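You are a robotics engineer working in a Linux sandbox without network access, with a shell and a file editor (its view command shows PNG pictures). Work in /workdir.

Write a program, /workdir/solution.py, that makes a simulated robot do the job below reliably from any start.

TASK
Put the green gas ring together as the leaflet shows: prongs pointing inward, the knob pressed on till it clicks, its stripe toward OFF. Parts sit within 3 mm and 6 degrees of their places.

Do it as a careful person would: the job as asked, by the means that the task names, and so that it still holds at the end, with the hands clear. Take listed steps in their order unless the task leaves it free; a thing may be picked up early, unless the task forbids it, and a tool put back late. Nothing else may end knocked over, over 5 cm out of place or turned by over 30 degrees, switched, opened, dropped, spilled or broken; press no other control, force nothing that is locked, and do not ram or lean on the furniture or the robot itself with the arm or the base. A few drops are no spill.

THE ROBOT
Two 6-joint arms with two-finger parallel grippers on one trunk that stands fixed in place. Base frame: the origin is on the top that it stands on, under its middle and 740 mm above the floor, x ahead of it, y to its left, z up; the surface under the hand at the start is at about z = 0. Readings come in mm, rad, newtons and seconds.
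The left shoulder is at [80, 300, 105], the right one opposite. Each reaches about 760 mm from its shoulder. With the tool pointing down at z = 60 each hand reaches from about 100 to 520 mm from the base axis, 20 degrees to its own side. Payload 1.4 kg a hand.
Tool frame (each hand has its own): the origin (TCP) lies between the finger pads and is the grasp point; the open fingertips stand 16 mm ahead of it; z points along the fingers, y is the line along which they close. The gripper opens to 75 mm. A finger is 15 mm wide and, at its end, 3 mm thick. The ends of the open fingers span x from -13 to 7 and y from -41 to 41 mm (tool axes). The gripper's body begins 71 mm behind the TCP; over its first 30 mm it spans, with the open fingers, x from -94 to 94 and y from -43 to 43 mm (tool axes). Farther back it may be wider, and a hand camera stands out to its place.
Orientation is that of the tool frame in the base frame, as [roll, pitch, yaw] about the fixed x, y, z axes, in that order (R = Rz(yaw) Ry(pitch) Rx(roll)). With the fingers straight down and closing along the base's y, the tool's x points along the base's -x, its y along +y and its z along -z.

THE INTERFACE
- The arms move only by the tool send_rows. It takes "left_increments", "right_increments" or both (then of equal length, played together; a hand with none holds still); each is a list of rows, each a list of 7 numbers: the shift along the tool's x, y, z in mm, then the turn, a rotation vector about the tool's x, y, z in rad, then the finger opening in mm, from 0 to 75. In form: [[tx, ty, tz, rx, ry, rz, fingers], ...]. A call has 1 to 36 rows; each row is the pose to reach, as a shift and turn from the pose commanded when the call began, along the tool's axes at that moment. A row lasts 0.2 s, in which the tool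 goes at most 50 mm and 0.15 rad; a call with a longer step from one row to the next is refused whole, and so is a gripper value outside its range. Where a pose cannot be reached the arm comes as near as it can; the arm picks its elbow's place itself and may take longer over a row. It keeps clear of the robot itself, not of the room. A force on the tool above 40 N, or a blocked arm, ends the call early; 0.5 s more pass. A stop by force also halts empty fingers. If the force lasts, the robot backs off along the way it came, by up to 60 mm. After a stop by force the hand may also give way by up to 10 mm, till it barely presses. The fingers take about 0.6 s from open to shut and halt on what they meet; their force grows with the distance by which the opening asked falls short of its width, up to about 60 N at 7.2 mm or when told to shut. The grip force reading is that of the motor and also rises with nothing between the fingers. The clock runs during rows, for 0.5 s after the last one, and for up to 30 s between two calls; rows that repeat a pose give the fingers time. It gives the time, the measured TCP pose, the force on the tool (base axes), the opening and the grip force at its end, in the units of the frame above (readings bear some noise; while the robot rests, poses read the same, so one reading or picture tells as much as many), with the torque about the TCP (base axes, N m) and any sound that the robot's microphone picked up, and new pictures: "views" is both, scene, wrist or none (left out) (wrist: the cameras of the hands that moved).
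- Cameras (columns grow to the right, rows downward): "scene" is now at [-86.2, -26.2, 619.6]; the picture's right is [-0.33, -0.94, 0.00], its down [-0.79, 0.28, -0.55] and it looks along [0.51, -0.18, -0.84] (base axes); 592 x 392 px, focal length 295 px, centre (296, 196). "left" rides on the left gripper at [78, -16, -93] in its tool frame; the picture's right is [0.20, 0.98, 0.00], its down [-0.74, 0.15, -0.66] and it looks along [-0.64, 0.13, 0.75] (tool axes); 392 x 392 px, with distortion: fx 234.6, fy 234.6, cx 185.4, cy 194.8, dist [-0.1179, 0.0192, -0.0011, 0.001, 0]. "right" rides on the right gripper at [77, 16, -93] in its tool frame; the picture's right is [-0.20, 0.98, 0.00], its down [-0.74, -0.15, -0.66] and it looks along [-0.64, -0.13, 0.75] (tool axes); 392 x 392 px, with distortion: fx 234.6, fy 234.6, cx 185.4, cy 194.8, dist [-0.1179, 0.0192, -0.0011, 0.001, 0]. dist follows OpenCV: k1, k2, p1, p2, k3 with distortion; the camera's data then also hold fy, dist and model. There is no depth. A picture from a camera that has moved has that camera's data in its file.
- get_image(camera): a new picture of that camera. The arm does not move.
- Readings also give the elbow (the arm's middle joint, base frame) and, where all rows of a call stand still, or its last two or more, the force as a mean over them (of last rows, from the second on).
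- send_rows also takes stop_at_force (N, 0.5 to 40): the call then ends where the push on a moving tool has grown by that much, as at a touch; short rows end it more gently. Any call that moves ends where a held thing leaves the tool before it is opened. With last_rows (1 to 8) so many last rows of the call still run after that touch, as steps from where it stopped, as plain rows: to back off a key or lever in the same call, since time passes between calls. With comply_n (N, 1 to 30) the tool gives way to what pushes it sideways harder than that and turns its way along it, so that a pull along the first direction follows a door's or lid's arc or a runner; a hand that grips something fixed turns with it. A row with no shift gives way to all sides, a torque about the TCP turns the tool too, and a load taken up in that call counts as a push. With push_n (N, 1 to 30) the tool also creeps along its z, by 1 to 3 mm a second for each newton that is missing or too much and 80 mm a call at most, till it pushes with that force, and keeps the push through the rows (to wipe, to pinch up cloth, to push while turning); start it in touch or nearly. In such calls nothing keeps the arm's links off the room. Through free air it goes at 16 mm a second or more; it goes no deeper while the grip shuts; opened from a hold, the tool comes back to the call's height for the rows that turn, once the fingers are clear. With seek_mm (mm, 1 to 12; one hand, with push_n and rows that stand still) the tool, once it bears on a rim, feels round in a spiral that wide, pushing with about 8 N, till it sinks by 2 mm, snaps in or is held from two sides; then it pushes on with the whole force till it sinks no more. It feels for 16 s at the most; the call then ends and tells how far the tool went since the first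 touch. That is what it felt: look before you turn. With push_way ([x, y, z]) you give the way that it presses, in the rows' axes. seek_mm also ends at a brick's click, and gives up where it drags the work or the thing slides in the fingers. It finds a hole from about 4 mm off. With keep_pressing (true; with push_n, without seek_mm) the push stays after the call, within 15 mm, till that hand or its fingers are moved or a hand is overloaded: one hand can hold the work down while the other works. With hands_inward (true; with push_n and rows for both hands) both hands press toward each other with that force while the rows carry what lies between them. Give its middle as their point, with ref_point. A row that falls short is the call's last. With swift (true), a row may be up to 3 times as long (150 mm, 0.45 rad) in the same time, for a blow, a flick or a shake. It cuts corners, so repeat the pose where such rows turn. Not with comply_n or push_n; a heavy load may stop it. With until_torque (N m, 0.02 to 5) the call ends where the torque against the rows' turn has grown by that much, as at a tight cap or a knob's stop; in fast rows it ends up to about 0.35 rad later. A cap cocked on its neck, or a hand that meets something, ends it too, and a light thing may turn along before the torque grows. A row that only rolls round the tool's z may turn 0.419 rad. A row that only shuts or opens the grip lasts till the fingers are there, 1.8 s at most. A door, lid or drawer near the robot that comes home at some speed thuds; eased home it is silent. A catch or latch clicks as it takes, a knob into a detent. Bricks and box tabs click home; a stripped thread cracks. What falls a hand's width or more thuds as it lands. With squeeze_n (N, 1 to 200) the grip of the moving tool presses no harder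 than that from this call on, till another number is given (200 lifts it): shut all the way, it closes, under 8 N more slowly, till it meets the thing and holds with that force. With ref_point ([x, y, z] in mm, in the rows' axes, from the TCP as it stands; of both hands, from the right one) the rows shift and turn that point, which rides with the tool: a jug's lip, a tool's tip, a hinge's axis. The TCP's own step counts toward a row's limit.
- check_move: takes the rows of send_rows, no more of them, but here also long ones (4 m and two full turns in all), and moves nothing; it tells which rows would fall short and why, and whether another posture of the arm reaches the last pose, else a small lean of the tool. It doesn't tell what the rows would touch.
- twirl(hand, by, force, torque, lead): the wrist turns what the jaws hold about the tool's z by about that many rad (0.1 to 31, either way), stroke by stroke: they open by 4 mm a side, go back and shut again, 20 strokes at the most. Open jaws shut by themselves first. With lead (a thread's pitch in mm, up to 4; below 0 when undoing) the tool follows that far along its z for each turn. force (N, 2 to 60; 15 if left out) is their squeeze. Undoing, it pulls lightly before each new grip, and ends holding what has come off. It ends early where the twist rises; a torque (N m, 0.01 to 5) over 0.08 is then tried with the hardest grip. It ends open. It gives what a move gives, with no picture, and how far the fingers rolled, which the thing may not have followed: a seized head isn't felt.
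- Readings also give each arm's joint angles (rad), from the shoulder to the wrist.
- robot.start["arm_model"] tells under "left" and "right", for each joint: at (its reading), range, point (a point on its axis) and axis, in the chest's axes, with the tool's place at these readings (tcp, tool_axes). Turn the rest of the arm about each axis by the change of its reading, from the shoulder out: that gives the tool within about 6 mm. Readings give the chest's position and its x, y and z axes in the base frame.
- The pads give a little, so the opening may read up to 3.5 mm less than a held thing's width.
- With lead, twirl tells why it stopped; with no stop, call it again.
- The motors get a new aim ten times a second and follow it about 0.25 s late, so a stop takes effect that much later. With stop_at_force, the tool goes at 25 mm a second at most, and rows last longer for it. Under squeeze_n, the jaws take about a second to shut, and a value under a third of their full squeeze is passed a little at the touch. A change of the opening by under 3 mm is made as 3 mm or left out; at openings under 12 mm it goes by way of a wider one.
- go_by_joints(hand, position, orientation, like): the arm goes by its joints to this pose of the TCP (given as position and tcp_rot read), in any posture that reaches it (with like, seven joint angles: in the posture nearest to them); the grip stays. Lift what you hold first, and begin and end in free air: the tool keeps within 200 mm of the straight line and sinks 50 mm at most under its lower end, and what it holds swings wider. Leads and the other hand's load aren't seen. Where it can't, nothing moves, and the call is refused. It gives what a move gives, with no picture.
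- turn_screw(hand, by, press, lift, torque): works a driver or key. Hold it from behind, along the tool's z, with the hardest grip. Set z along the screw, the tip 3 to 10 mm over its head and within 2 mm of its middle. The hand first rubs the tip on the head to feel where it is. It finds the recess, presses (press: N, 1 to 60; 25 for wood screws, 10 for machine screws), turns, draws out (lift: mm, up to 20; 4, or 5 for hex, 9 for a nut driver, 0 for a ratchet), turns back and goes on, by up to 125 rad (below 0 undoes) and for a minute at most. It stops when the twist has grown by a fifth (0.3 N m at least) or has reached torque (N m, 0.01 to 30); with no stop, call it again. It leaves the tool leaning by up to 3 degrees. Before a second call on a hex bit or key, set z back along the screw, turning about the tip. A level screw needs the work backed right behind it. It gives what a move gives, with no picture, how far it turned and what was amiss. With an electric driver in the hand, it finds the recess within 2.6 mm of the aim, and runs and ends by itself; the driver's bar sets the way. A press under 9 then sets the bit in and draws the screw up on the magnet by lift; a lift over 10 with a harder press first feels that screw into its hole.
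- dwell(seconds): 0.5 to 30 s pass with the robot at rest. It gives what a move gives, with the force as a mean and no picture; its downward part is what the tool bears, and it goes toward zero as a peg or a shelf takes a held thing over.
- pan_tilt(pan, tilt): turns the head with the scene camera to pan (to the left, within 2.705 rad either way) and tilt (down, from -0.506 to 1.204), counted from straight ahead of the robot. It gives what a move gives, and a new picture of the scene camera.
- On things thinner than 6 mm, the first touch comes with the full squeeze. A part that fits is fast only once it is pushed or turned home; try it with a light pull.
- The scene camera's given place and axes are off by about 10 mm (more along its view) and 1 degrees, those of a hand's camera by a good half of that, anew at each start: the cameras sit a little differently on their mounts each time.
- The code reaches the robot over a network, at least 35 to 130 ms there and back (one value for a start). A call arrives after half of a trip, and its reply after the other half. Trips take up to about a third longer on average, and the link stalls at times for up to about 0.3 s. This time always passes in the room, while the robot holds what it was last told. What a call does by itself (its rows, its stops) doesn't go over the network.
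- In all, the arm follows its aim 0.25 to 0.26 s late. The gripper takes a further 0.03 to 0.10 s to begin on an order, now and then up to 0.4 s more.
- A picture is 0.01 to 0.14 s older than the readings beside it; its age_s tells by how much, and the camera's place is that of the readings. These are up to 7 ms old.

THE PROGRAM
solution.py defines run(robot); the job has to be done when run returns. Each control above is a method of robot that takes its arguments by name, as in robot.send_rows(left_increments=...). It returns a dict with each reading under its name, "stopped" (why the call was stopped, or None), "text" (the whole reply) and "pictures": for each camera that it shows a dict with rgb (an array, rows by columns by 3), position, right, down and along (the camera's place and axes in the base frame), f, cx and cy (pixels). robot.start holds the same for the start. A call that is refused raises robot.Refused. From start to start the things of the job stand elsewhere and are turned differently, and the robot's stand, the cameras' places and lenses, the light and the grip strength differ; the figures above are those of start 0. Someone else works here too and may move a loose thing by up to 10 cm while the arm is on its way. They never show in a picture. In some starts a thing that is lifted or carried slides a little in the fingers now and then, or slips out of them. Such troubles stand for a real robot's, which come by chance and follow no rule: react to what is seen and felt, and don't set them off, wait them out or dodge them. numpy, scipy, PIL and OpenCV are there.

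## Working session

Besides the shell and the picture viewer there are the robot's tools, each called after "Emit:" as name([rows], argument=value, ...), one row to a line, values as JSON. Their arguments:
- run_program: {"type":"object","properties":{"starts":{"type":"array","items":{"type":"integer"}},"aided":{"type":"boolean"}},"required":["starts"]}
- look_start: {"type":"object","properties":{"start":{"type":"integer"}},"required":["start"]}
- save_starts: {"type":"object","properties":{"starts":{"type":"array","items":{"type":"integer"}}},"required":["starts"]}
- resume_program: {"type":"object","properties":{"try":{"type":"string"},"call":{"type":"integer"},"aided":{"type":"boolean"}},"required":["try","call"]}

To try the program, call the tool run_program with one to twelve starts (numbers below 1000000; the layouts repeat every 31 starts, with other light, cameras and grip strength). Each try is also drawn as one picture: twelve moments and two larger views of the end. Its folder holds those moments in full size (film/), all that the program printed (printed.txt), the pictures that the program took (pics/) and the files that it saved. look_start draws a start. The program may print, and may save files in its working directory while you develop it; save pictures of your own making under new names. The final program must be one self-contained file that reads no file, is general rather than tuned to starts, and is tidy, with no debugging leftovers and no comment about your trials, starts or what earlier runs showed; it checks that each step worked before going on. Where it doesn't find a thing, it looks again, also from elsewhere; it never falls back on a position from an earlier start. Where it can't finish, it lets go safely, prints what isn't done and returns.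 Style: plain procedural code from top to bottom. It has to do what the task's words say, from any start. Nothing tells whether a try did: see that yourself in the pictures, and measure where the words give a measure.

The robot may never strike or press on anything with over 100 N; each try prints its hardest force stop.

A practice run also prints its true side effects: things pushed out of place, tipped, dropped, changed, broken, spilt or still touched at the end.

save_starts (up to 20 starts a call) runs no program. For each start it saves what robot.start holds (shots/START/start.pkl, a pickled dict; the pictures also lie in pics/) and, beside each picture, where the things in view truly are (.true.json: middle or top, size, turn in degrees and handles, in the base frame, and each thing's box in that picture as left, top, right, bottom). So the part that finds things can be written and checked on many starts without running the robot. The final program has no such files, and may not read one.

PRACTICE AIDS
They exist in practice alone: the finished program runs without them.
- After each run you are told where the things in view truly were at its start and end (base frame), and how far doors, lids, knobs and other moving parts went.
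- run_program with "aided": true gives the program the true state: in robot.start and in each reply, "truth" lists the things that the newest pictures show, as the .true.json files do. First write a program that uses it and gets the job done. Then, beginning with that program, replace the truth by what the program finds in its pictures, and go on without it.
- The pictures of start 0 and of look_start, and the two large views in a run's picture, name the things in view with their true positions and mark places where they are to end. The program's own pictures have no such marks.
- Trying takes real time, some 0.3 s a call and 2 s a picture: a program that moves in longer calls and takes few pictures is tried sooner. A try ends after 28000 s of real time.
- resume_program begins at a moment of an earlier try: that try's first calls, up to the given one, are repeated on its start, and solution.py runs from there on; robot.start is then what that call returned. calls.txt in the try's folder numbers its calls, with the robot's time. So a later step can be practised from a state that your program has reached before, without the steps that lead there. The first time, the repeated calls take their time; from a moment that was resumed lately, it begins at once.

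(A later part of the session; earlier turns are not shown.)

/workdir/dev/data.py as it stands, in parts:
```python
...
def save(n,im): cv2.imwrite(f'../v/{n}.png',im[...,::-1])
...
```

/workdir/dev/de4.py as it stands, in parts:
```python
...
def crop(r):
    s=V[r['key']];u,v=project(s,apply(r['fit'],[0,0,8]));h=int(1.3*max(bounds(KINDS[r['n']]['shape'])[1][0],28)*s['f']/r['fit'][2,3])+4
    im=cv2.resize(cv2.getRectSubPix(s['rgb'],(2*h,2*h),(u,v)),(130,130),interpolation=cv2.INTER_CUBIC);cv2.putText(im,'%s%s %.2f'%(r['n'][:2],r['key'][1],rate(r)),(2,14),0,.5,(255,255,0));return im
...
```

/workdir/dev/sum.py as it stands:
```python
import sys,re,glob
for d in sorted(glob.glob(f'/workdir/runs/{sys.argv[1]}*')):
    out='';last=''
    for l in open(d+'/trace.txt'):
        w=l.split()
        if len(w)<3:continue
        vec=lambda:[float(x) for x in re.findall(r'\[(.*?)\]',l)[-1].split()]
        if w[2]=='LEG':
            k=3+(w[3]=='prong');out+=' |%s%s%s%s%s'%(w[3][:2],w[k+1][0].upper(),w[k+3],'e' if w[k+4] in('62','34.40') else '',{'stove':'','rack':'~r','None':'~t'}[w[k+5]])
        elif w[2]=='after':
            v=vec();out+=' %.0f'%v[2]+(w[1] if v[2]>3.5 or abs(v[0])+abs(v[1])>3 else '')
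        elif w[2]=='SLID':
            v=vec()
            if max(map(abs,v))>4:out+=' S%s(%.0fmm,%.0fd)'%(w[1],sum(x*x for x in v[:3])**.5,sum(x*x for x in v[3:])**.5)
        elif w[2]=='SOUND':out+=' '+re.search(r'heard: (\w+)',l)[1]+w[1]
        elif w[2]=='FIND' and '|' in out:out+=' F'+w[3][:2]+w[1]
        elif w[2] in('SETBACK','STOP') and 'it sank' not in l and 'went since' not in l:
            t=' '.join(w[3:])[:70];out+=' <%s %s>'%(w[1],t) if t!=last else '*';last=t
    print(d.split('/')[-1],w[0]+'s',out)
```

```bash
cd /workdir; ls runs/026_start34 runs/026_start34/film; ls runs | tr '\n' ' '; grep -l "left the tool" runs/*/trace.txt runs/*/calls.txt 2>/dev/null
```

```text
runs/026_start34:
calls.txt
film
film.png
log.pkl
pics
printed.txt
solution.py
trace.txt

runs/026_start34/film:
00_0s.png
01_21s.png
02_74s.png
03_123s.png
04_179s.png
05_274s.png
06_393s.png
07_549s.png
08_780s.png
09_918s.png
10_1081s.png
11_1248s.png
002_start1 004_start4 005_start35 006_start12 006_start21 006_start22 006_start4 007_start12 007_start21 008_start21 009_start21 010_start10 010_start13 011_start13 012_start13 013_start13 014_start13 015_start13 016_start13 016_start19 017_start13 017_start19 018_start0 018_start13 018_start17 018_start18 018_start26 018_start3 019_start0 019_start1 019_start16 019_start17 019_start26 019_start7 020_start0 020_start1 020_start16 020_start17 020_start26 020_start7 021_start17 021_start18 021_start26 021_start3 022_start32 022_start34 022_start47 022_start48 022_start49 022_start57 023_start32 023_start34 023_start47 023_start48 024_start32 024_start34 024_start48 025_start32 025_start34 025_start47 025_start48 025_start57 025_start65 025_start70 025_start79 026_start13 026_start19 026_start32 026_start34 026_start47 026_start48 026_start57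 026_start70 runs/022_start47/trace.txt
runs/025_start34/trace.txt
runs/025_start65/trace.txt
runs/026_start34/trace.txt
```

```bash
cd /workdir; python3 - <<'E'
from PIL import Image
import glob
ims=[Image.open(sorted(glob.glob(f'runs/{r}/film/*.png'))[-1]).convert('RGB') for r in ('026_start34','022_start47','025_start65')]
print([i.size for i in ims])
f=[Image.open(f'runs/{r}/film.png') for r in ('026_start34','022_start47','025_start65')];print([i.size for i in f])
W,H=f[0].size
out=Image.new('RGB',(W//2,H//2*3))
ims=[i.crop((0,int(H*.55),W,H)) for i in f]
out=Image.new('RGB',(W,sum(i.size[1] for i in ims)));y=0
for i in ims:out.paste(i,(0,y));y+=i.size[1]
out.save('v/a.png');print(out.size)
E
python3 dev/sum.py 022_start47 | cut -c1-600
```

```text
[(640, 400), (640, 400), (640, 400)]
[(1280, 1000), (1280, 1000), (1280, 1000)]
(1280, 1350)
022_start47 5026s  <#7 lost sight of the stove> |diL8 5#46 |heL8 2 |riL0 1 |caL29 -1#78 |prL8 -1 |prL8 S#94(13mm,8d) 30#101 30#109 30#117 15#125 <#125 the prong 3 does not go into its place> 15#133 15#141 15#149 16#157* 17#165 17#173 16#176 16#179* 16#184 16#187 17#190 16#194* 16#198 15#201 16#205 15#208* S#209(7mm,3d) 14#213 13#218 13#221 13#224* 13#228 13#231 13#234 13#237* 13#241 13#245 13#248 13#251* 16#256 16#259 15#262 14#267* 14#272 14#276 14#279 13#283* 10#288 11#292 10#297 12#300* 11#305 10#309 11#312 11#316* 10#320 10#323 11#326 10#329* 13#336 13#339 13#343 13#347* 13#352 12#356 12#3
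```

View /workdir/v/a.png

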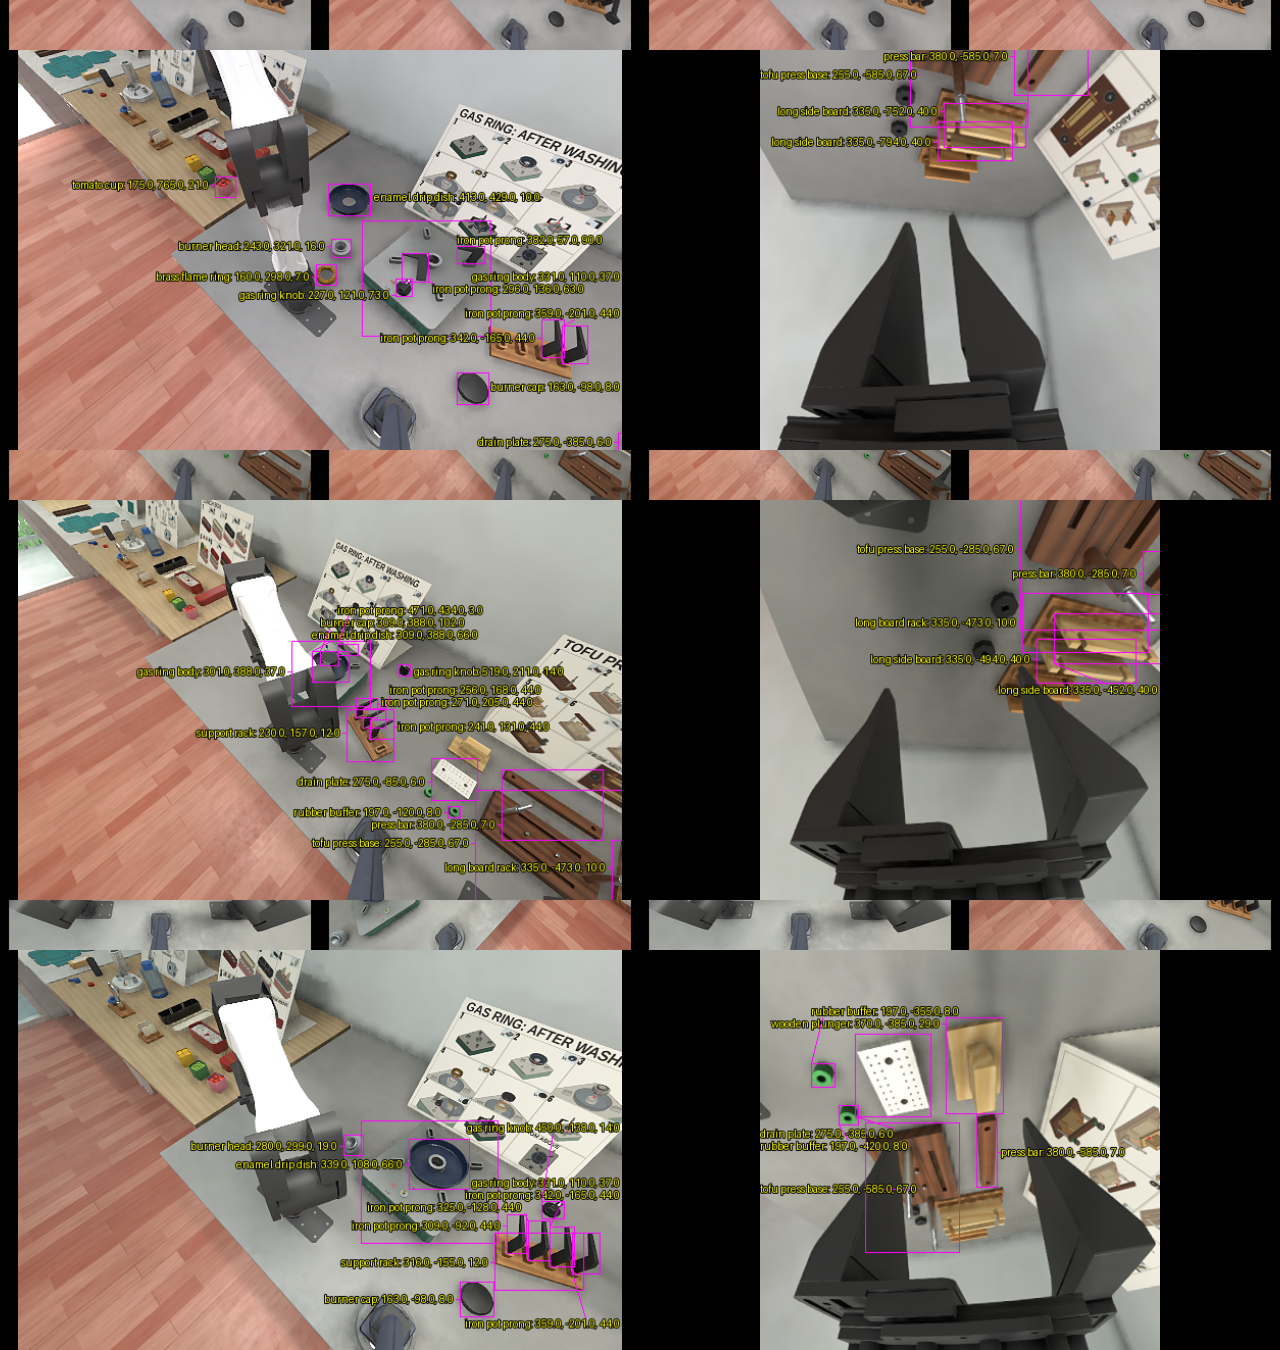

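```bash
cd /workdir/dev; cat t7.py; cat q6.py; cat v0.py; cat lay.py | head -40; cat ed.py; ls ../shots | tr '\n' ' '
```

```text
CAP=540;MAXSET=3
ORDER[:]=PRONGS
_begin=begin
def begin(robot):
    _begin(robot);now['lost']-={'leaflet',*LOOKS}
def see_held(shot, base=None):
    return np.eye(4)
def plan_prong():
    best=None
    for name in [n for n in PRONGS if n in obstacles]:
        o=all_stances(name,things[name]);L=legs(name,o,o)
        L=sorted(L,key=lambda l:l['cost']-4*(20<abs(np.arcsin(l['grip']['pose'][2,0])/DEG)<30))
        if L and (best is None or L[0]['cost']<best[2][0]['cost']):best=name,things[name],L
    return best
def put(hand, site):
    held=now['held'][hand];trace('T',tool(hand)[:3,2].round(2),tool(hand)[:3,0].round(2))
    try:
        slide(hand,30*UP,8)
    except Setback:pass
    d=unit((foot(hand)-tool(hand)[:3,3])*[1,1,0])*40
    for k in range(9):
        slide(hand,d,5);slide(hand,-d,5);snap(hand)
    now['held'].pop(hand)
    for _ in range(1):
        try:slide(hand,d*2.5,8);set_fingers(hand,30)
        except Setback:pass
    snap(hand);trace('DROP',[t for t in TRUTH[0] if 'prong' in t['name']])
    things[held['name']]=dict(pose=np.eye(4),on='stove')
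def final_check():return True
def loaded(base, but=None):
    return joined([BASES[base]] + [moved(shape_of(n), t["pose"]) for n, t in things.items() if t["on"] == base and n != but and n in obstacles],mix=BASES[base]["mix"])
def note(name, T, on=None):
    things[name] = dict(pose=T, on=on)
    now["last place"][name] = where(name)[:3, 3] * [1, 1, 0]
    for each in [name] + [n for n in things if things[n]["on"] == name and name!='stove']:
        low, high = bounds(shape_of(each))
        pad = [0, 5, 0] if each.startswith("prong") else 0
        obstacles[each] = box(where(each), low - pad, high + pad)
from v0 import *
state('021_start26',0);now['failed grips']=[]
for n in things:print(n,things[n]['on'],where(n)[:3,3].round(),round(yaw_of(where(n))/DEG))
for it in range(8):
    if all(seated(n) for n in PRONGS):break
    n,site,lg=plan_prong();note(n,site['pose'],site['on'])
name='knob'
sites=[things[name], dict(pose=kind_of(name)["seats"][0], on="stove")]
for s in sites:
    o=all_stances(name,s)
    print({h:[i for i,f in enumerate(o[h]) if f] for h in SIDE})
print(belief['mean'][:24]/DEG)
T=where('knob')
for g in kind_of(name)['grips'][:26]:
    hold=T@g['pose'];q=joints_for('right',hold)
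    print(round(-np.arcsin(g['pose'][2,0])/DEG),round(leeway(q),3),q)
best=sorted([(leeway(joints_for('right',T@g['pose'])),leeway(joints_for('right',pose(30*UP)@T@g['pose'])),i) for i,g in enumerate(kind_of(name)['grips'])])[-5:]
print(best)
for _,_,i in best:
    g=kind_of(name)['grips'][i];q=joints_for('right',T@g['pose']);print(q, dict(zip(obstacles,arm_gaps('right',q,gripper_balls('right',g['opening']),list(obstacles.values())).round())))
import pickle,time,glob
for f in sorted(glob.glob('/workdir/src/*.py')): exec(compile(open(f).read(),f,'exec'))
from data import load,save,grid,ortho
def trace(*a):pass
np.set_printoptions(precision=2, suppress=True, linewidth=200)
def draw(shot,items,sc=3,box=None):
    im=cv2.resize(shot['rgb'],None,fx=sc,fy=sc,interpolation=cv2.INTER_CUBIC)
    for it in items:
        shape,T=it[:2]
        if len(it)>3 and it[3] is not None:shot=dict(shot,free=np.unpackbits(it[3])[:shot['free'].size].reshape(shot['free'].shape)>0)
        e=visible_edges(shot,shape,T,it[2] if len(it)>2 else ())
        if not len(e['points']):continue
        uv=project(shot,apply(T,e['points']))
        for (u,v),s in zip(uv,e['sign']):
            cv2.circle(im,(int(round((u+.5)*sc-.5)),int(round((v+.5)*sc-.5))),1 if sc>2 else 0,(255,0,0) if s else (0,255,0),-1)
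    if box is not None: im=im[max(0,int(box[1]*sc)):int(box[3]*sc),max(0,int(box[0]*sc)):int(box[2]*sc)]
    return np.ascontiguousarray(im)
def ba(build,P,free,obs,reaches=(3,3,2,2,1.5,1.5),pw=0.05,verbose=True):
    """obs: dicts with shot,T,guess,prior,blockers(optional),group(optional: shared object pose given C cam pose)"""
    P={k:v+(np.random.rand()*.01 if k in free else 0) for k,v in P.items()}
    for reach in reaches:
        M=build(P);dM=[]
        for k in free:
            for e in (1e-4,-1e-4):
                M2=build({**P,k:P[k]+e})
                if M2['edges'].shape==M['edges'].shape:break
            dM.append((M2['edges'][:,:3]-M['edges'][:,:3])/e)
        dM=np.stack(dM,-1);n=len(free)
        Z=[]
        for o in obs:
            e=visible_edges(o['shot'],M,o['T'],o.get('blockers',()))
            if len(e['index'])<10:continue
            off,clear,J=match_edges(o['shot'],M,e,o['T'],reach)
            Jp=(J[:,:3,None]*dM[e['index']]).sum(1)
            Z.append([o,off,clear*e['weight'],J,Jp,np.zeros(6),e['weight'].sum()])
        dp=np.zeros(n)
        for it in range(4):
            H=np.eye(n)*pw;g=np.zeros(n);tmp=[];sh=[]
            for z in Z:
                o,off,c,J,Jp,st,am=z
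                miss=off-J@st-Jp@dp;w=c/(1+(miss/(.4*reach))**2)**2
                A=np.linalg.inv((J.T*w)@J+o['prior']);B=(J.T*w)@Jp;b=(J.T*w)@off+o['prior']@twist_to(o['T'],o['guess'])
                H+=(Jp.T*w)@Jp-B.T@A@B;g+=(Jp.T*w)@off-B.T@A@b;tmp.append((A,B,b))
                o['share']=(c*np.exp(-.5*(miss/.7)**2)).sum()/am;sh.append(o['share'])
                o['info']=(J.T*w)@J
            dp=np.linalg.solve(H,g)
            for z,(A,B,b) in zip(Z,tmp):z[5]=A@(b-B@dp)
        for z in Z:z[0]['T']=nudge(z[0]['T'],z[5])
        for k,d in zip(free,dp):P[k]+=d
        if verbose:print(reach,'share %.3f'%np.mean(sh),'max step %.2f'%abs(dp).max())
    sd=np.sqrt(np.diag(np.linalg.inv(H)))
    print(', '.join(f'{k}={P[k]:.2f}({s:.2f})' for k,s in zip(free,sd)))
    return P
def scatter(x,y,c=None,title='',W=520,H=400):
    x,y=np.asarray(x,float),np.asarray(y,float);im=np.full((H,W,3),255,np.uint8)
    c=np.zeros(len(x)) if c is None else np.asarray(c,float)
    col=cv2.applyColorMap((255*(c-c.min())/(np.ptp(c)+1e-9)).astype(np.uint8)[:,None],cv2.COLORMAP_JET)[:,0,::-1]
    X=lambda v:int(50+(W-60)*(v-x.min())/(np.ptp(x)+1e-9));Y=lambda v:int(H-25-(H-50)*(v-y.min())/(np.ptp(y)+1e-9))
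    for k in np.linspace(0,1,6):
        u,v=x.min()+k*np.ptp(x),y.min()+k*np.ptp(y)
        cv2.line(im,(X(u),25),(X(u),H-25),(225,)*3);cv2.line(im,(50,Y(v)),(W-10,Y(v)),(225,)*3)
        cv2.putText(im,'%.3g'%u,(X(u)-25,H-8),0,.4,(0,0,0));cv2.putText(im,'%.3g'%v,(2,Y(v)),0,.4,(0,0,0))
    for a,b,k in zip(x,y,col):cv2.circle(im,(X(a),Y(b)),2,tuple(map(int,k)),-1)
    cv2.putText(im,title+' c %.3g..%.3g'%(c.min(),c.max()),(50,15),0,.5,(0,0,0));return im

def state(run,k=0):
    S=pickle.load(open(f'/workdir/runs/{run}/log.pkl','rb'))['log'][k]
    for n in ('things','obstacles','belief','now','room'):globals()[n].clear();globals()[n].update(S[n])
    print(S['why'])
from v0 import *
import json,sys
NM={'gas ring body':'stove','enamel drip dish':'dish','burner head':'head','brass flame ring':'ring','burner cap':'cap','gas ring knob':'knob','support rack':'rack'}
def truths(s):
    out=[]
    for f in glob.glob(f'/workdir/shots/{s}/**/*.true.json',recursive=True):
        j=json.load(open(f));out+=j['things'] if isinstance(j,dict) else j
    return out
def layout(s):
    L={};tr=truths(s)
    for t in tr:
        if t['name'] in NM: L[NM[t['name']]]=flat(*t['centre'][:2],(t['yaw']+90)*DEG)
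    L['stove']=L['stove']@pose([8,0,0])
    if 'rack' not in L:
        P=[t for t in tr if 'prong' in t['name']];c=np.unique([t['centre'] for t in P],axis=0).mean(0)
        L['rack']=flat(*c[:2],(P[0]['yaw']+180)*DEG)@pose([-20,0,0])
    for t in tr:
        if t['name']=='leaflet':
            T=flat(*t['centre'][:2],(t['yaw']+90)*DEG)@pose([-96,0,0])
            if abs(apply(inv(L['stove']),T[:3,3])[1])<250:L['leaflet']=T
    return L
if __name__=='__main__':
  def looks_free(p,r):return True
  import v0;v0.looks_free=looks_free
  for s in map(int,sys.argv[1:]):
    L=layout(s);begin_belief();begin_room();things.clear();t0=time.time()
    for n,T in L.items():
        if n!='leaflet':note(n,T)
    obstacles['leaflet']=box(L.get('leaflet',L['stove']@pose([140,0,0]))@pose(R=ry(LEAFLET_LEAN)),[0,-210,-50],[100,210,297])
    for k in range(4):note(f'prong {k}',SLOTS[k],'rack')
    txt=[];todo=[f'prong {k}' for k in range(4)]
    for n in ['dish','head','ring','cap']+['prong']*4+['knob']:
        if n=='prong':n,goal=next_prong(todo);todo.remove(n)
        else:goal=free_seats(n)[0]
        if n not in things:continue
        t=''
        for it in range(4):
            site,lg=plan(n,goal)
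            if not lg:t+='FAIL';note(n,goal['pose'],'stove');break
            g=lg[0]['grip'];t+='%s%+d%s(%.0f)'%(lg[0]['hand'][0],-np.arcsin(g['pose'][2,0])/DEG,'' if g['opening']==kind_of(n)['grips'][0]['opening'] else '*',lg[0]['cost']-5);note(n,site['pose'],site['on'])
def rep(p,*pairs):
    p='/workdir/'+p;s=open(p).read()
    for a,b in pairs:
        assert a in s,(p,a);s=s.replace(a,b)
    open(p,'w').write(s)
def cut(p,a,b,new):
    p='/workdir/'+p;s=open(p).read();i=s.index(a);j=s.index(b,i) if b else len(s)
    open(p,'w').write(s[:i]+new+s[j:])
0 1 10 11 12 13 14 15 16 17 18 19 2 20 21 22 23 24 25 26 27 28 29 3 30 31 32 33 4 5 6 7 8 9 
```

```bash
cd /workdir; cat src/a_geo.py src/b_arm.py; cat src/e_fit.py
```

```text
from contextlib import suppress

import cv2
import numpy as np
from scipy.ndimage import gaussian_filter, map_coordinates, maximum_filter
from scipy.sparse.csgraph import dijkstra
from scipy.spatial.transform import Rotation

# ---------------------------------------------------------------------------
# Poses: 4 x 4 matrices, mm and rad
# ---------------------------------------------------------------------------

DEG = np.pi / 180
UP = np.array([0.0, 0.0, 1.0])


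def rot(vector):
    return cv2.Rodrigues(np.array(vector, float))[0]


def rot_vector(R):
    return Rotation.from_matrix(R[:3, :3]).as_rotvec()


def pose(p=(0, 0, 0), R=np.eye(3)):
    T = np.eye(4)
    T[:3, :3], T[:3, 3] = R, p
    return T


def rx(a):
    return rot([a, 0, 0])


def ry(a):
    return rot([0, a, 0])


def rz(a):
    return rot([0, 0, a])


def inv(T):
    return pose(-T[:3, :3].T @ T[:3, 3], T[:3, :3].T)


def apply(T, points):
    return np.asarray(points, float) @ T[:3, :3].T + T[:3, 3]


def nudge(T, twist):
    """T shifted and turned along its own axes."""
    return T @ pose(twist[:3], rot(twist[3:]))


def twist_to(A, B):
    """The twist for which nudge(A, twist) is B."""
    D = inv(A) @ B
    return np.r_[D[:3, 3], rot_vector(D)]


def adjoint(T):
    """Turns a twist about T's own frame into one about the frame that T is given in."""
    R = T[:3, :3]
    return np.block([[R, np.cross(T[:3, 3], R.T).T], [np.zeros((3, 3)), R]])


def spread(x, y, z, about_x, about_y, about_z):
    """A covariance from standard deviations in mm and degrees."""
    return np.diag(np.array([x, y, z, about_x * DEG, about_y * DEG, about_z * DEG]) ** 2)


def yaw_of(T):
    return np.arctan2(T[1, 0], T[0, 0])


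def wrap(a):
    return (a + np.pi) % (2 * np.pi) - np.pi


def norm(v):
    return np.linalg.norm(v, axis=-1)


def unit(v):
    return v / (norm(v)[..., None] + 1e-12)


# ---------------------------------------------------------------------------
# The arms
# ---------------------------------------------------------------------------

SIDE = {"left": 1, "right": -1}
UPPER_ARM, FOREARM, ELBOW_BEND, WRIST, HAND, CRANK = 264.0, 252.24, 0.2402, 74.0, 166.2, 44.0
LOWEST = np.array([-2.583, -1.535, 0.33, -1.535, 0.035, -2.059])
HIGHEST = np.array([3.019, 2.059, 3.054, 1.535, 3.106, 2.059])
DOWN = np.diag([-1.0, 1.0, -1.0])


def other(hand):
    return "left" if hand == "right" else "right"


def foot(hand):
    return np.array([60.0, 300.0 * SIDE[hand], 105.0])


def links(hand, q):
    """The shoulder, elbow, wrist and roll joint, and the tool's pose."""
    s = SIDE[hand]
    A = rz(-s * q[0])
    shoulder = foot(hand) + 20 * A[:, 0]
    elbow = shoulder + UPPER_ARM * A @ ry(q[1]) @ UP
    wrist = elbow + FOREARM * A @ ry(q[1] + q[2] - ELBOW_BEND) @ UP
    R = A @ ry(q[1] + q[2] + q[3])
    roller = wrist + WRIST * R[:, 2]
    R = R @ rx(s * (np.pi / 2 - q[4])) @ rz(-s * q[5])
    return np.array([shoulder, elbow, wrist, roller]), pose(roller + R @ [CRANK, 0, HAND], R)


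def forward(hand, q):
    return links(hand, q)[1]


def inverse(hand, T):
    """Joint angles for a tool pose; beyond the arm's length the elbow's angle falls below its range."""
    s = SIDE[hand]
    W = apply(T, [-CRANK, 0, -HAND]) - foot(hand)
    bearing = np.arctan2(W[1], W[0])
    M = rz(-bearing) @ T[:3, :3]
    pitch = np.arctan2(M[0, 2], M[2, 2]) % (2 * np.pi)
    r, z = norm(W[:2]) - 20 - WRIST * np.sin(pitch), W[2] - WRIST * np.cos(pitch)
    c = (r * r + z * z - UPPER_ARM ** 2 - FOREARM ** 2) / (2 * UPPER_ARM * FOREARM)
    bend = np.arccos(np.clip(c, -1, 1))
    shoulder = np.arctan2(r, z) - np.arctan2(FOREARM * np.sin(bend), UPPER_ARM + FOREARM * np.cos(bend))
    return np.array([-s * bearing, shoulder, bend + ELBOW_BEND, pitch - shoulder - bend - ELBOW_BEND,
                     np.pi / 2 + s * np.arcsin(np.clip(M[1, 2], -1, 1)), -s * np.arctan2(M[1, 0], M[1, 1])])


def leeway(q):
    """How far the joints are from their limits, and the arm from its full length."""
    return min((q - LOWEST).min(), (HIGHEST - q).min(), 1.7 * (1 - np.cos((q[2] - ELBOW_BEND) / 2)))


# ---------------------------------------------------------------------------
# Fitting a shape to a picture
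# ---------------------------------------------------------------------------

def project(picture, X):
    """Pixels of points given in the camera's frame."""
    z = np.maximum(X[..., 2], 1.0)
    x, y = X[..., 0] / z, X[..., 1] / z
    if "dist" in picture:
        k1, k2, p1, p2, _ = picture["dist"]
        r2 = np.minimum(x * x + y * y, 2.5)
        k = 1 + k1 * r2 + k2 * r2 * r2
        x, y = x * k + 2 * p1 * x * y + p2 * (r2 + 2 * x * x), y * k + p1 * (r2 + 2 * y * y) + 2 * p2 * x * y
    return np.stack([picture["f"] * x + picture["cx"], picture.get("fy", picture["f"]) * y + picture["cy"]], -1)


def sample(image, uv):
    return cv2.remap(image, uv.astype(np.float32), None, cv2.INTER_LINEAR, borderMode=cv2.BORDER_REPLICATE)


def hidden(X, triangles):
    """Which points lie behind a triangle; both in the camera's frame."""
    a, b, c = triangles.astype(np.float32).transpose(1, 0, 2)
    n = unit(np.cross(b - a, c - a))
    depth = (n * a).sum(1)
    a, b, c, n, depth = (v[depth < 0] for v in (a, b, c, n, depth))
    X = X.astype(np.float32)
    behind = X @ n.T < depth - 0.25
    for p, q in ((a, b), (b, c), (c, a)):
        behind &= X @ np.cross(p, q).T <= 0
    return behind.any(1)


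def in_picture(shot, X):
    """Which points (camera frame) fall on free pixels."""
    height, width = shot["free"].shape
    u, v = np.moveaxis(project(shot, X).round().astype(int), -1, 0)
    inside = (X[..., 2] > 30) & (norm(X[..., :2]) < 1.5 * X[..., 2]) & (u > 2) & (v > 2) & (u < width - 3) & (v < height - 3)
    return inside & shot["free"][v.clip(0, height - 1), u.clip(0, width - 1)]


def visible_edges(shot, shape, T, blockers=(), cropped=True):
    """The edge points of a shape at T (camera frame) that show, with their contrast's sign (0: either)."""
    E = shape["edges"]
    X = apply(T, E[:, :3])
    ray = unit(X) @ T[:3, :3]
    left, right = -(E[:, 6:9] * ray).sum(1), -(E[:, 9:12] * ray).sum(1)
    sharp = (E[:, 6:9] * E[:, 9:12]).sum(1) < 0.85
    outline = (left > 0) != (right > 0)
    crease = (left > 0) & (right > 0) & (sharp | (E[:, 12] != E[:, 13]))
    sign = np.where(outline & (E[:, 12] == E[:, 13]), np.sign(left) * E[:, 12], E[:, 12] - E[:, 13])
    if shape.get("plain"):
        crease &= sign != 0
    index = np.flatnonzero(outline | crease)
    if cropped:
        index = index[in_picture(shot, X[index])]
    index = index[~hidden(X[index], np.concatenate([apply(T, shape["triangles"]), *blockers]))]
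    scale = norm(np.cross(E[index, 3:6], ray[index])) * shot["f"] / norm(X[index])
    return {"index": index, "points": E[index, :3], "along": E[index, 3:6], "sign": np.sign(sign[index]),
            "weight": E[index, 14] * np.minimum(scale, 1.5)}


def widened(mask, pixels):
    return cv2.dilate(mask, cv2.getStructuringElement(cv2.MORPH_ELLIPSE, (2 * pixels + 1,) * 2)) > 0


def covered(shot, shape, T, pixels=3):
    """The pixels on and next to a shape at T (camera frame)."""
    mask = np.zeros(shot["rgb"].shape[:2], np.uint8)
    X = apply(T, shape["triangles"])
    for triangle in project(shot, X[(X[..., 2] > 10).all(1)]).round().astype(np.int32):
        cv2.fillConvexPoly(mask, triangle, 1)
    return widened(mask, pixels)


def lined(shot, shape, T, blockers):
    """The pixels next to a shape's edges."""
    mask = np.zeros(shot["rgb"].shape[:2], np.uint8)
    u, v = project(shot, apply(T, visible_edges(shot, shape, T, blockers)["points"])).round().astype(int).T
    mask[v, u] = 1
    return widened(mask, 3)


def edge_geometry(shot, edges, T):
    """Pixels of the edge points, the unit vectors to their left, and how the pixels move with a twist of T."""
    X = apply(T, edges["points"])
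    uv = project(shot, X)
    by_shift = np.stack([(project(shot, X + 0.01 * T[:3, k]) - uv) / 0.01 for k in range(3)], -1)
    by_turn = np.cross(edges["points"][:, None, :], by_shift)
    along = unit((by_shift @ edges["along"][:, :, None])[..., 0])
    return uv, np.c_[along[:, 1], -along[:, 0]], np.concatenate([by_shift, by_turn], -1)


def brightness(shot, shape, blur):
    key = (shape["mix"], blur)
    if key not in shot:
        grey = shot["rgb"].astype(np.float32) @ np.float32(shape["mix"])
        shot[key] = cv2.GaussianBlur(grey, (0, 0), blur)
    return shot[key]


def match_edges(shot, shape, edges, T, reach):
    """For each edge point: how far to its left the picture's edge lies, how clear that is, and the Jacobian."""
    uv, normal, J = edge_geometry(shot, edges, T)
    steps = np.arange(-reach - 1.25, reach + 1.3, 0.5)
    across = uv[:, None] + steps[:, None] * normal[:, None]
    aside = 0.8 * normal[:, None, ::-1] * [1, -1]
    grey = brightness(shot, shape, 0.6)
    profile = sum(sample(grey, across + k * aside) for k in (-1, 0, 1)) / 3
    slope = (profile[:, 3:] - profile[:, :-3]) / 1.5
    steps = (steps[3:] + steps[:-3]) / 2
    slope = np.where(edges["sign"][:, None] == 0, np.abs(slope), slope * edges["sign"][:, None])
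    before, middle, after = slope[:, :-2], slope[:, 1:-1], slope[:, 2:]
    peak = (middle >= before) & (middle > after) & (middle > 0)
    clear = np.where(peak, middle ** 2 / (middle ** 2 + 16), 0)
    merit = clear * np.abs(middle) ** 0.25 * np.exp(-0.5 * (steps[1:-1] / (0.7 * reach)) ** 2)
    best = np.arange(len(uv)), merit.argmax(1)
    fine = 0.25 * (after[best] - before[best]) / np.maximum(2 * middle[best] - before[best] - after[best], 1e-6)
    return steps[1:-1][best[1]] + np.clip(fine, -0.25, 0.25), clear[best], (normal[:, :, None] * J).sum(1)


def refine(shot, shape, edges, T, guess, prior, reaches):
    """Gauss-Newton on the edges. Gives the pose, the picture's information on it, and the share of edges found."""
    for reach in reaches:
        offset, clear, J = match_edges(shot, shape, edges, T, reach)
        known, step = twist_to(T, guess), np.zeros(6)
        for _ in range(4):
            miss = offset - J @ step
            agree = clear / (1 + (miss / (0.4 * reach)) ** 2) ** 2
            weighted = J.T * (agree * edges["weight"])
            information = weighted @ J
            step = np.linalg.solve(information + prior, weighted @ offset + prior @ known)
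        T = nudge(T, step)
    found = clear * np.exp(-0.5 * (miss / 0.7) ** 2)
    return T, information, found @ edges["weight"] / edges["weight"].sum()


def some_edges(edges, count):
    """That many of the edge points, spread by their weight."""
    total = np.cumsum(edges["weight"])
    index = np.searchsorted(total, (np.arange(count) + 0.5) / count * total[-1])
    return {key: value[index] for key, value in edges.items()}


def agreement(shot, shape, blur, uv, normal, sign):
    """For each row of pixels uv: how well the blurred picture has edges there that run as expected, from -1 to 1."""
    key = (shape["mix"], blur, "slopes")
    if key not in shot:
        grey = brightness(shot, shape, blur)
        slopes = np.dstack([cv2.Sobel(grey, -1, 1, 0), cv2.Sobel(grey, -1, 0, 1)]) / 8
        shot[key] = slopes / (norm(slopes)[..., None] + 3.5 / blur) * shot["free"][..., None]
    met = cv2.remap(shot[key], uv.astype(np.float32), None, cv2.INTER_LINEAR)
    met = met[..., 0] * normal[:, 0].astype(np.float32) + met[..., 1] * normal[:, 1].astype(np.float32)
    return np.where(sign == 0, met * met, met * np.abs(met) * sign.astype(np.float32)).mean(1)


def likely_twists(shot, shape, edges, T, covariance, count):
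    """Tries many poses round T on a blurred picture and gives the best unlike ones."""
    rng, edges = np.random.default_rng(0), some_edges(edges, 240)
    uv, normal, J = edge_geometry(shot, edges, T)
    root = np.linalg.cholesky(covariance)
    _, sizes, modes = np.linalg.svd((normal[:, :, None] * J).sum(1) @ root / np.sqrt(len(uv)), full_matrices=False)
    root = root @ modes.T
    to_pixels = (J @ root).reshape(-1, 6).T

    def score(draws, blur):
        pixels = uv + (draws @ to_pixels).reshape(len(draws), -1, 2)
        return agreement(shot, shape, blur, pixels, normal, edges["sign"]) - 0.002 * (draws ** 2).sum(1)

    draws = rng.normal(size=(int(np.clip(np.prod(1 + 1.5 * sizes), 200, 12000)), 6)) * 1.2 * (sizes > 0.4)
    draws[0] = 0
    for blur, keep, jitter in ((1.8, 60, 1.2), (1.4, 30, 0.7), (1.0, 30, 0.4)):
        draws = draws[np.argsort(-score(draws, blur))[:keep]]
        trials = draws[:, None] + rng.normal(size=(len(draws), 24, 6)) * np.minimum(jitter / sizes, 0.4)
        trials[:, 0] = draws
        draws = trials[np.arange(len(draws)), score(trials.reshape(-1, 6), blur).reshape(-1, 24).argmax(1)]
    chosen = []
    for draw in draws[np.argsort(-score(draws, 1.0))]:
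        if all(norm((draw - taken) * sizes) > 1.2 for taken in chosen):
            chosen.append(draw)
    return [root @ draw for draw in chosen[:count]]


def locate(shot, shape, guess, covariance, blockers=(), tries=5):
    """Finds a shape near a guessed pose (camera frame). None if too little of it would show."""
    shot, edges = dict(shot), visible_edges(shot, shape, guess, blockers)
    if edges["weight"].sum() < 8:
        return None
    prior, best = np.linalg.inv(covariance), None
    for twist in likely_twists(shot, shape, edges, guess, covariance, tries):
        T = nudge(guess, twist)
        for reaches in ((3, 2), (2, 1.5, 1.5)):
            edges = visible_edges(shot, shape, T, blockers)
            if edges["weight"].sum() < 8:
                break
            T, information, share = refine(shot, shape, edges, T, guess, prior, reaches)
        else:
            off = twist_to(guess, T)
            merit = share - 0.003 * off @ prior @ off
            if best is None or merit > best["merit"]:
                best = {"pose": T, "information": information, "share": share, "merit": merit,
                        "amount": edges["weight"].sum()}
    return best


def grid_round(centre, radius, step):
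    line = np.arange(-(radius // step), radius // step + 1) * step
    offsets = np.stack(np.meshgrid(line, line), -1).reshape(-1, 2)
    return level(centre[:2] + offsets[norm(offsets) <= radius], 0)


def scan(shot, shape, centre, radius, yaws, step):
    """Tries a shape all over the table within a radius. Gives (agreement, pose) for the best places, apart from each other."""
    shot, view, size = dict(shot), inv(shot["camera"]), min(np.ptp(shape["triangles"].reshape(-1, 3), axis=0)[:2])
    shape = dict(shape, edges=np.random.default_rng(0).permutation(shape["edges"])[:max(900, len(shape["edges"]) // 3)])
    places = grid_round(centre, radius, step)
    places = places[in_picture(dict(shot, free=np.ones_like(shot["free"])), apply(view, places + 10 * UP))]
    cells = (places[:, :2] // (0.33 * shot["camera"][2, 3])) @ [1, 1000]
    found = []
    for cell in np.unique(cells):
        members = places[cells == cell]
        middle = members.mean(0)
        shifts = ((members - middle) @ view[:3, :3].T).astype(np.float32)
        blur = max(0.8, round(1.2 * step * shot["f"] / norm(apply(view, middle))) / 2)
        for yaw in yaws:
            T = view @ pose(middle, rz(yaw))
            edges = some_edges(visible_edges(shot, shape, T, cropped=False), 80)
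            uv = project(shot, apply(T, edges["points"]).astype(np.float32) + shifts[:, None])
            score = agreement(shot, shape, blur, uv, edge_geometry(shot, edges, T)[1], edges["sign"])
            found += [(score[i], members[i], yaw) for i in np.argsort(-score)[:12]]
    best = []
    for score, place, yaw in sorted(found, key=lambda f: -f[0]):
        if len(best) < 4 and all(norm(place - T[:3, 3]) > 0.45 * size for _, T in best):
            best.append((score, pose(place, rz(yaw))))
    return best
```

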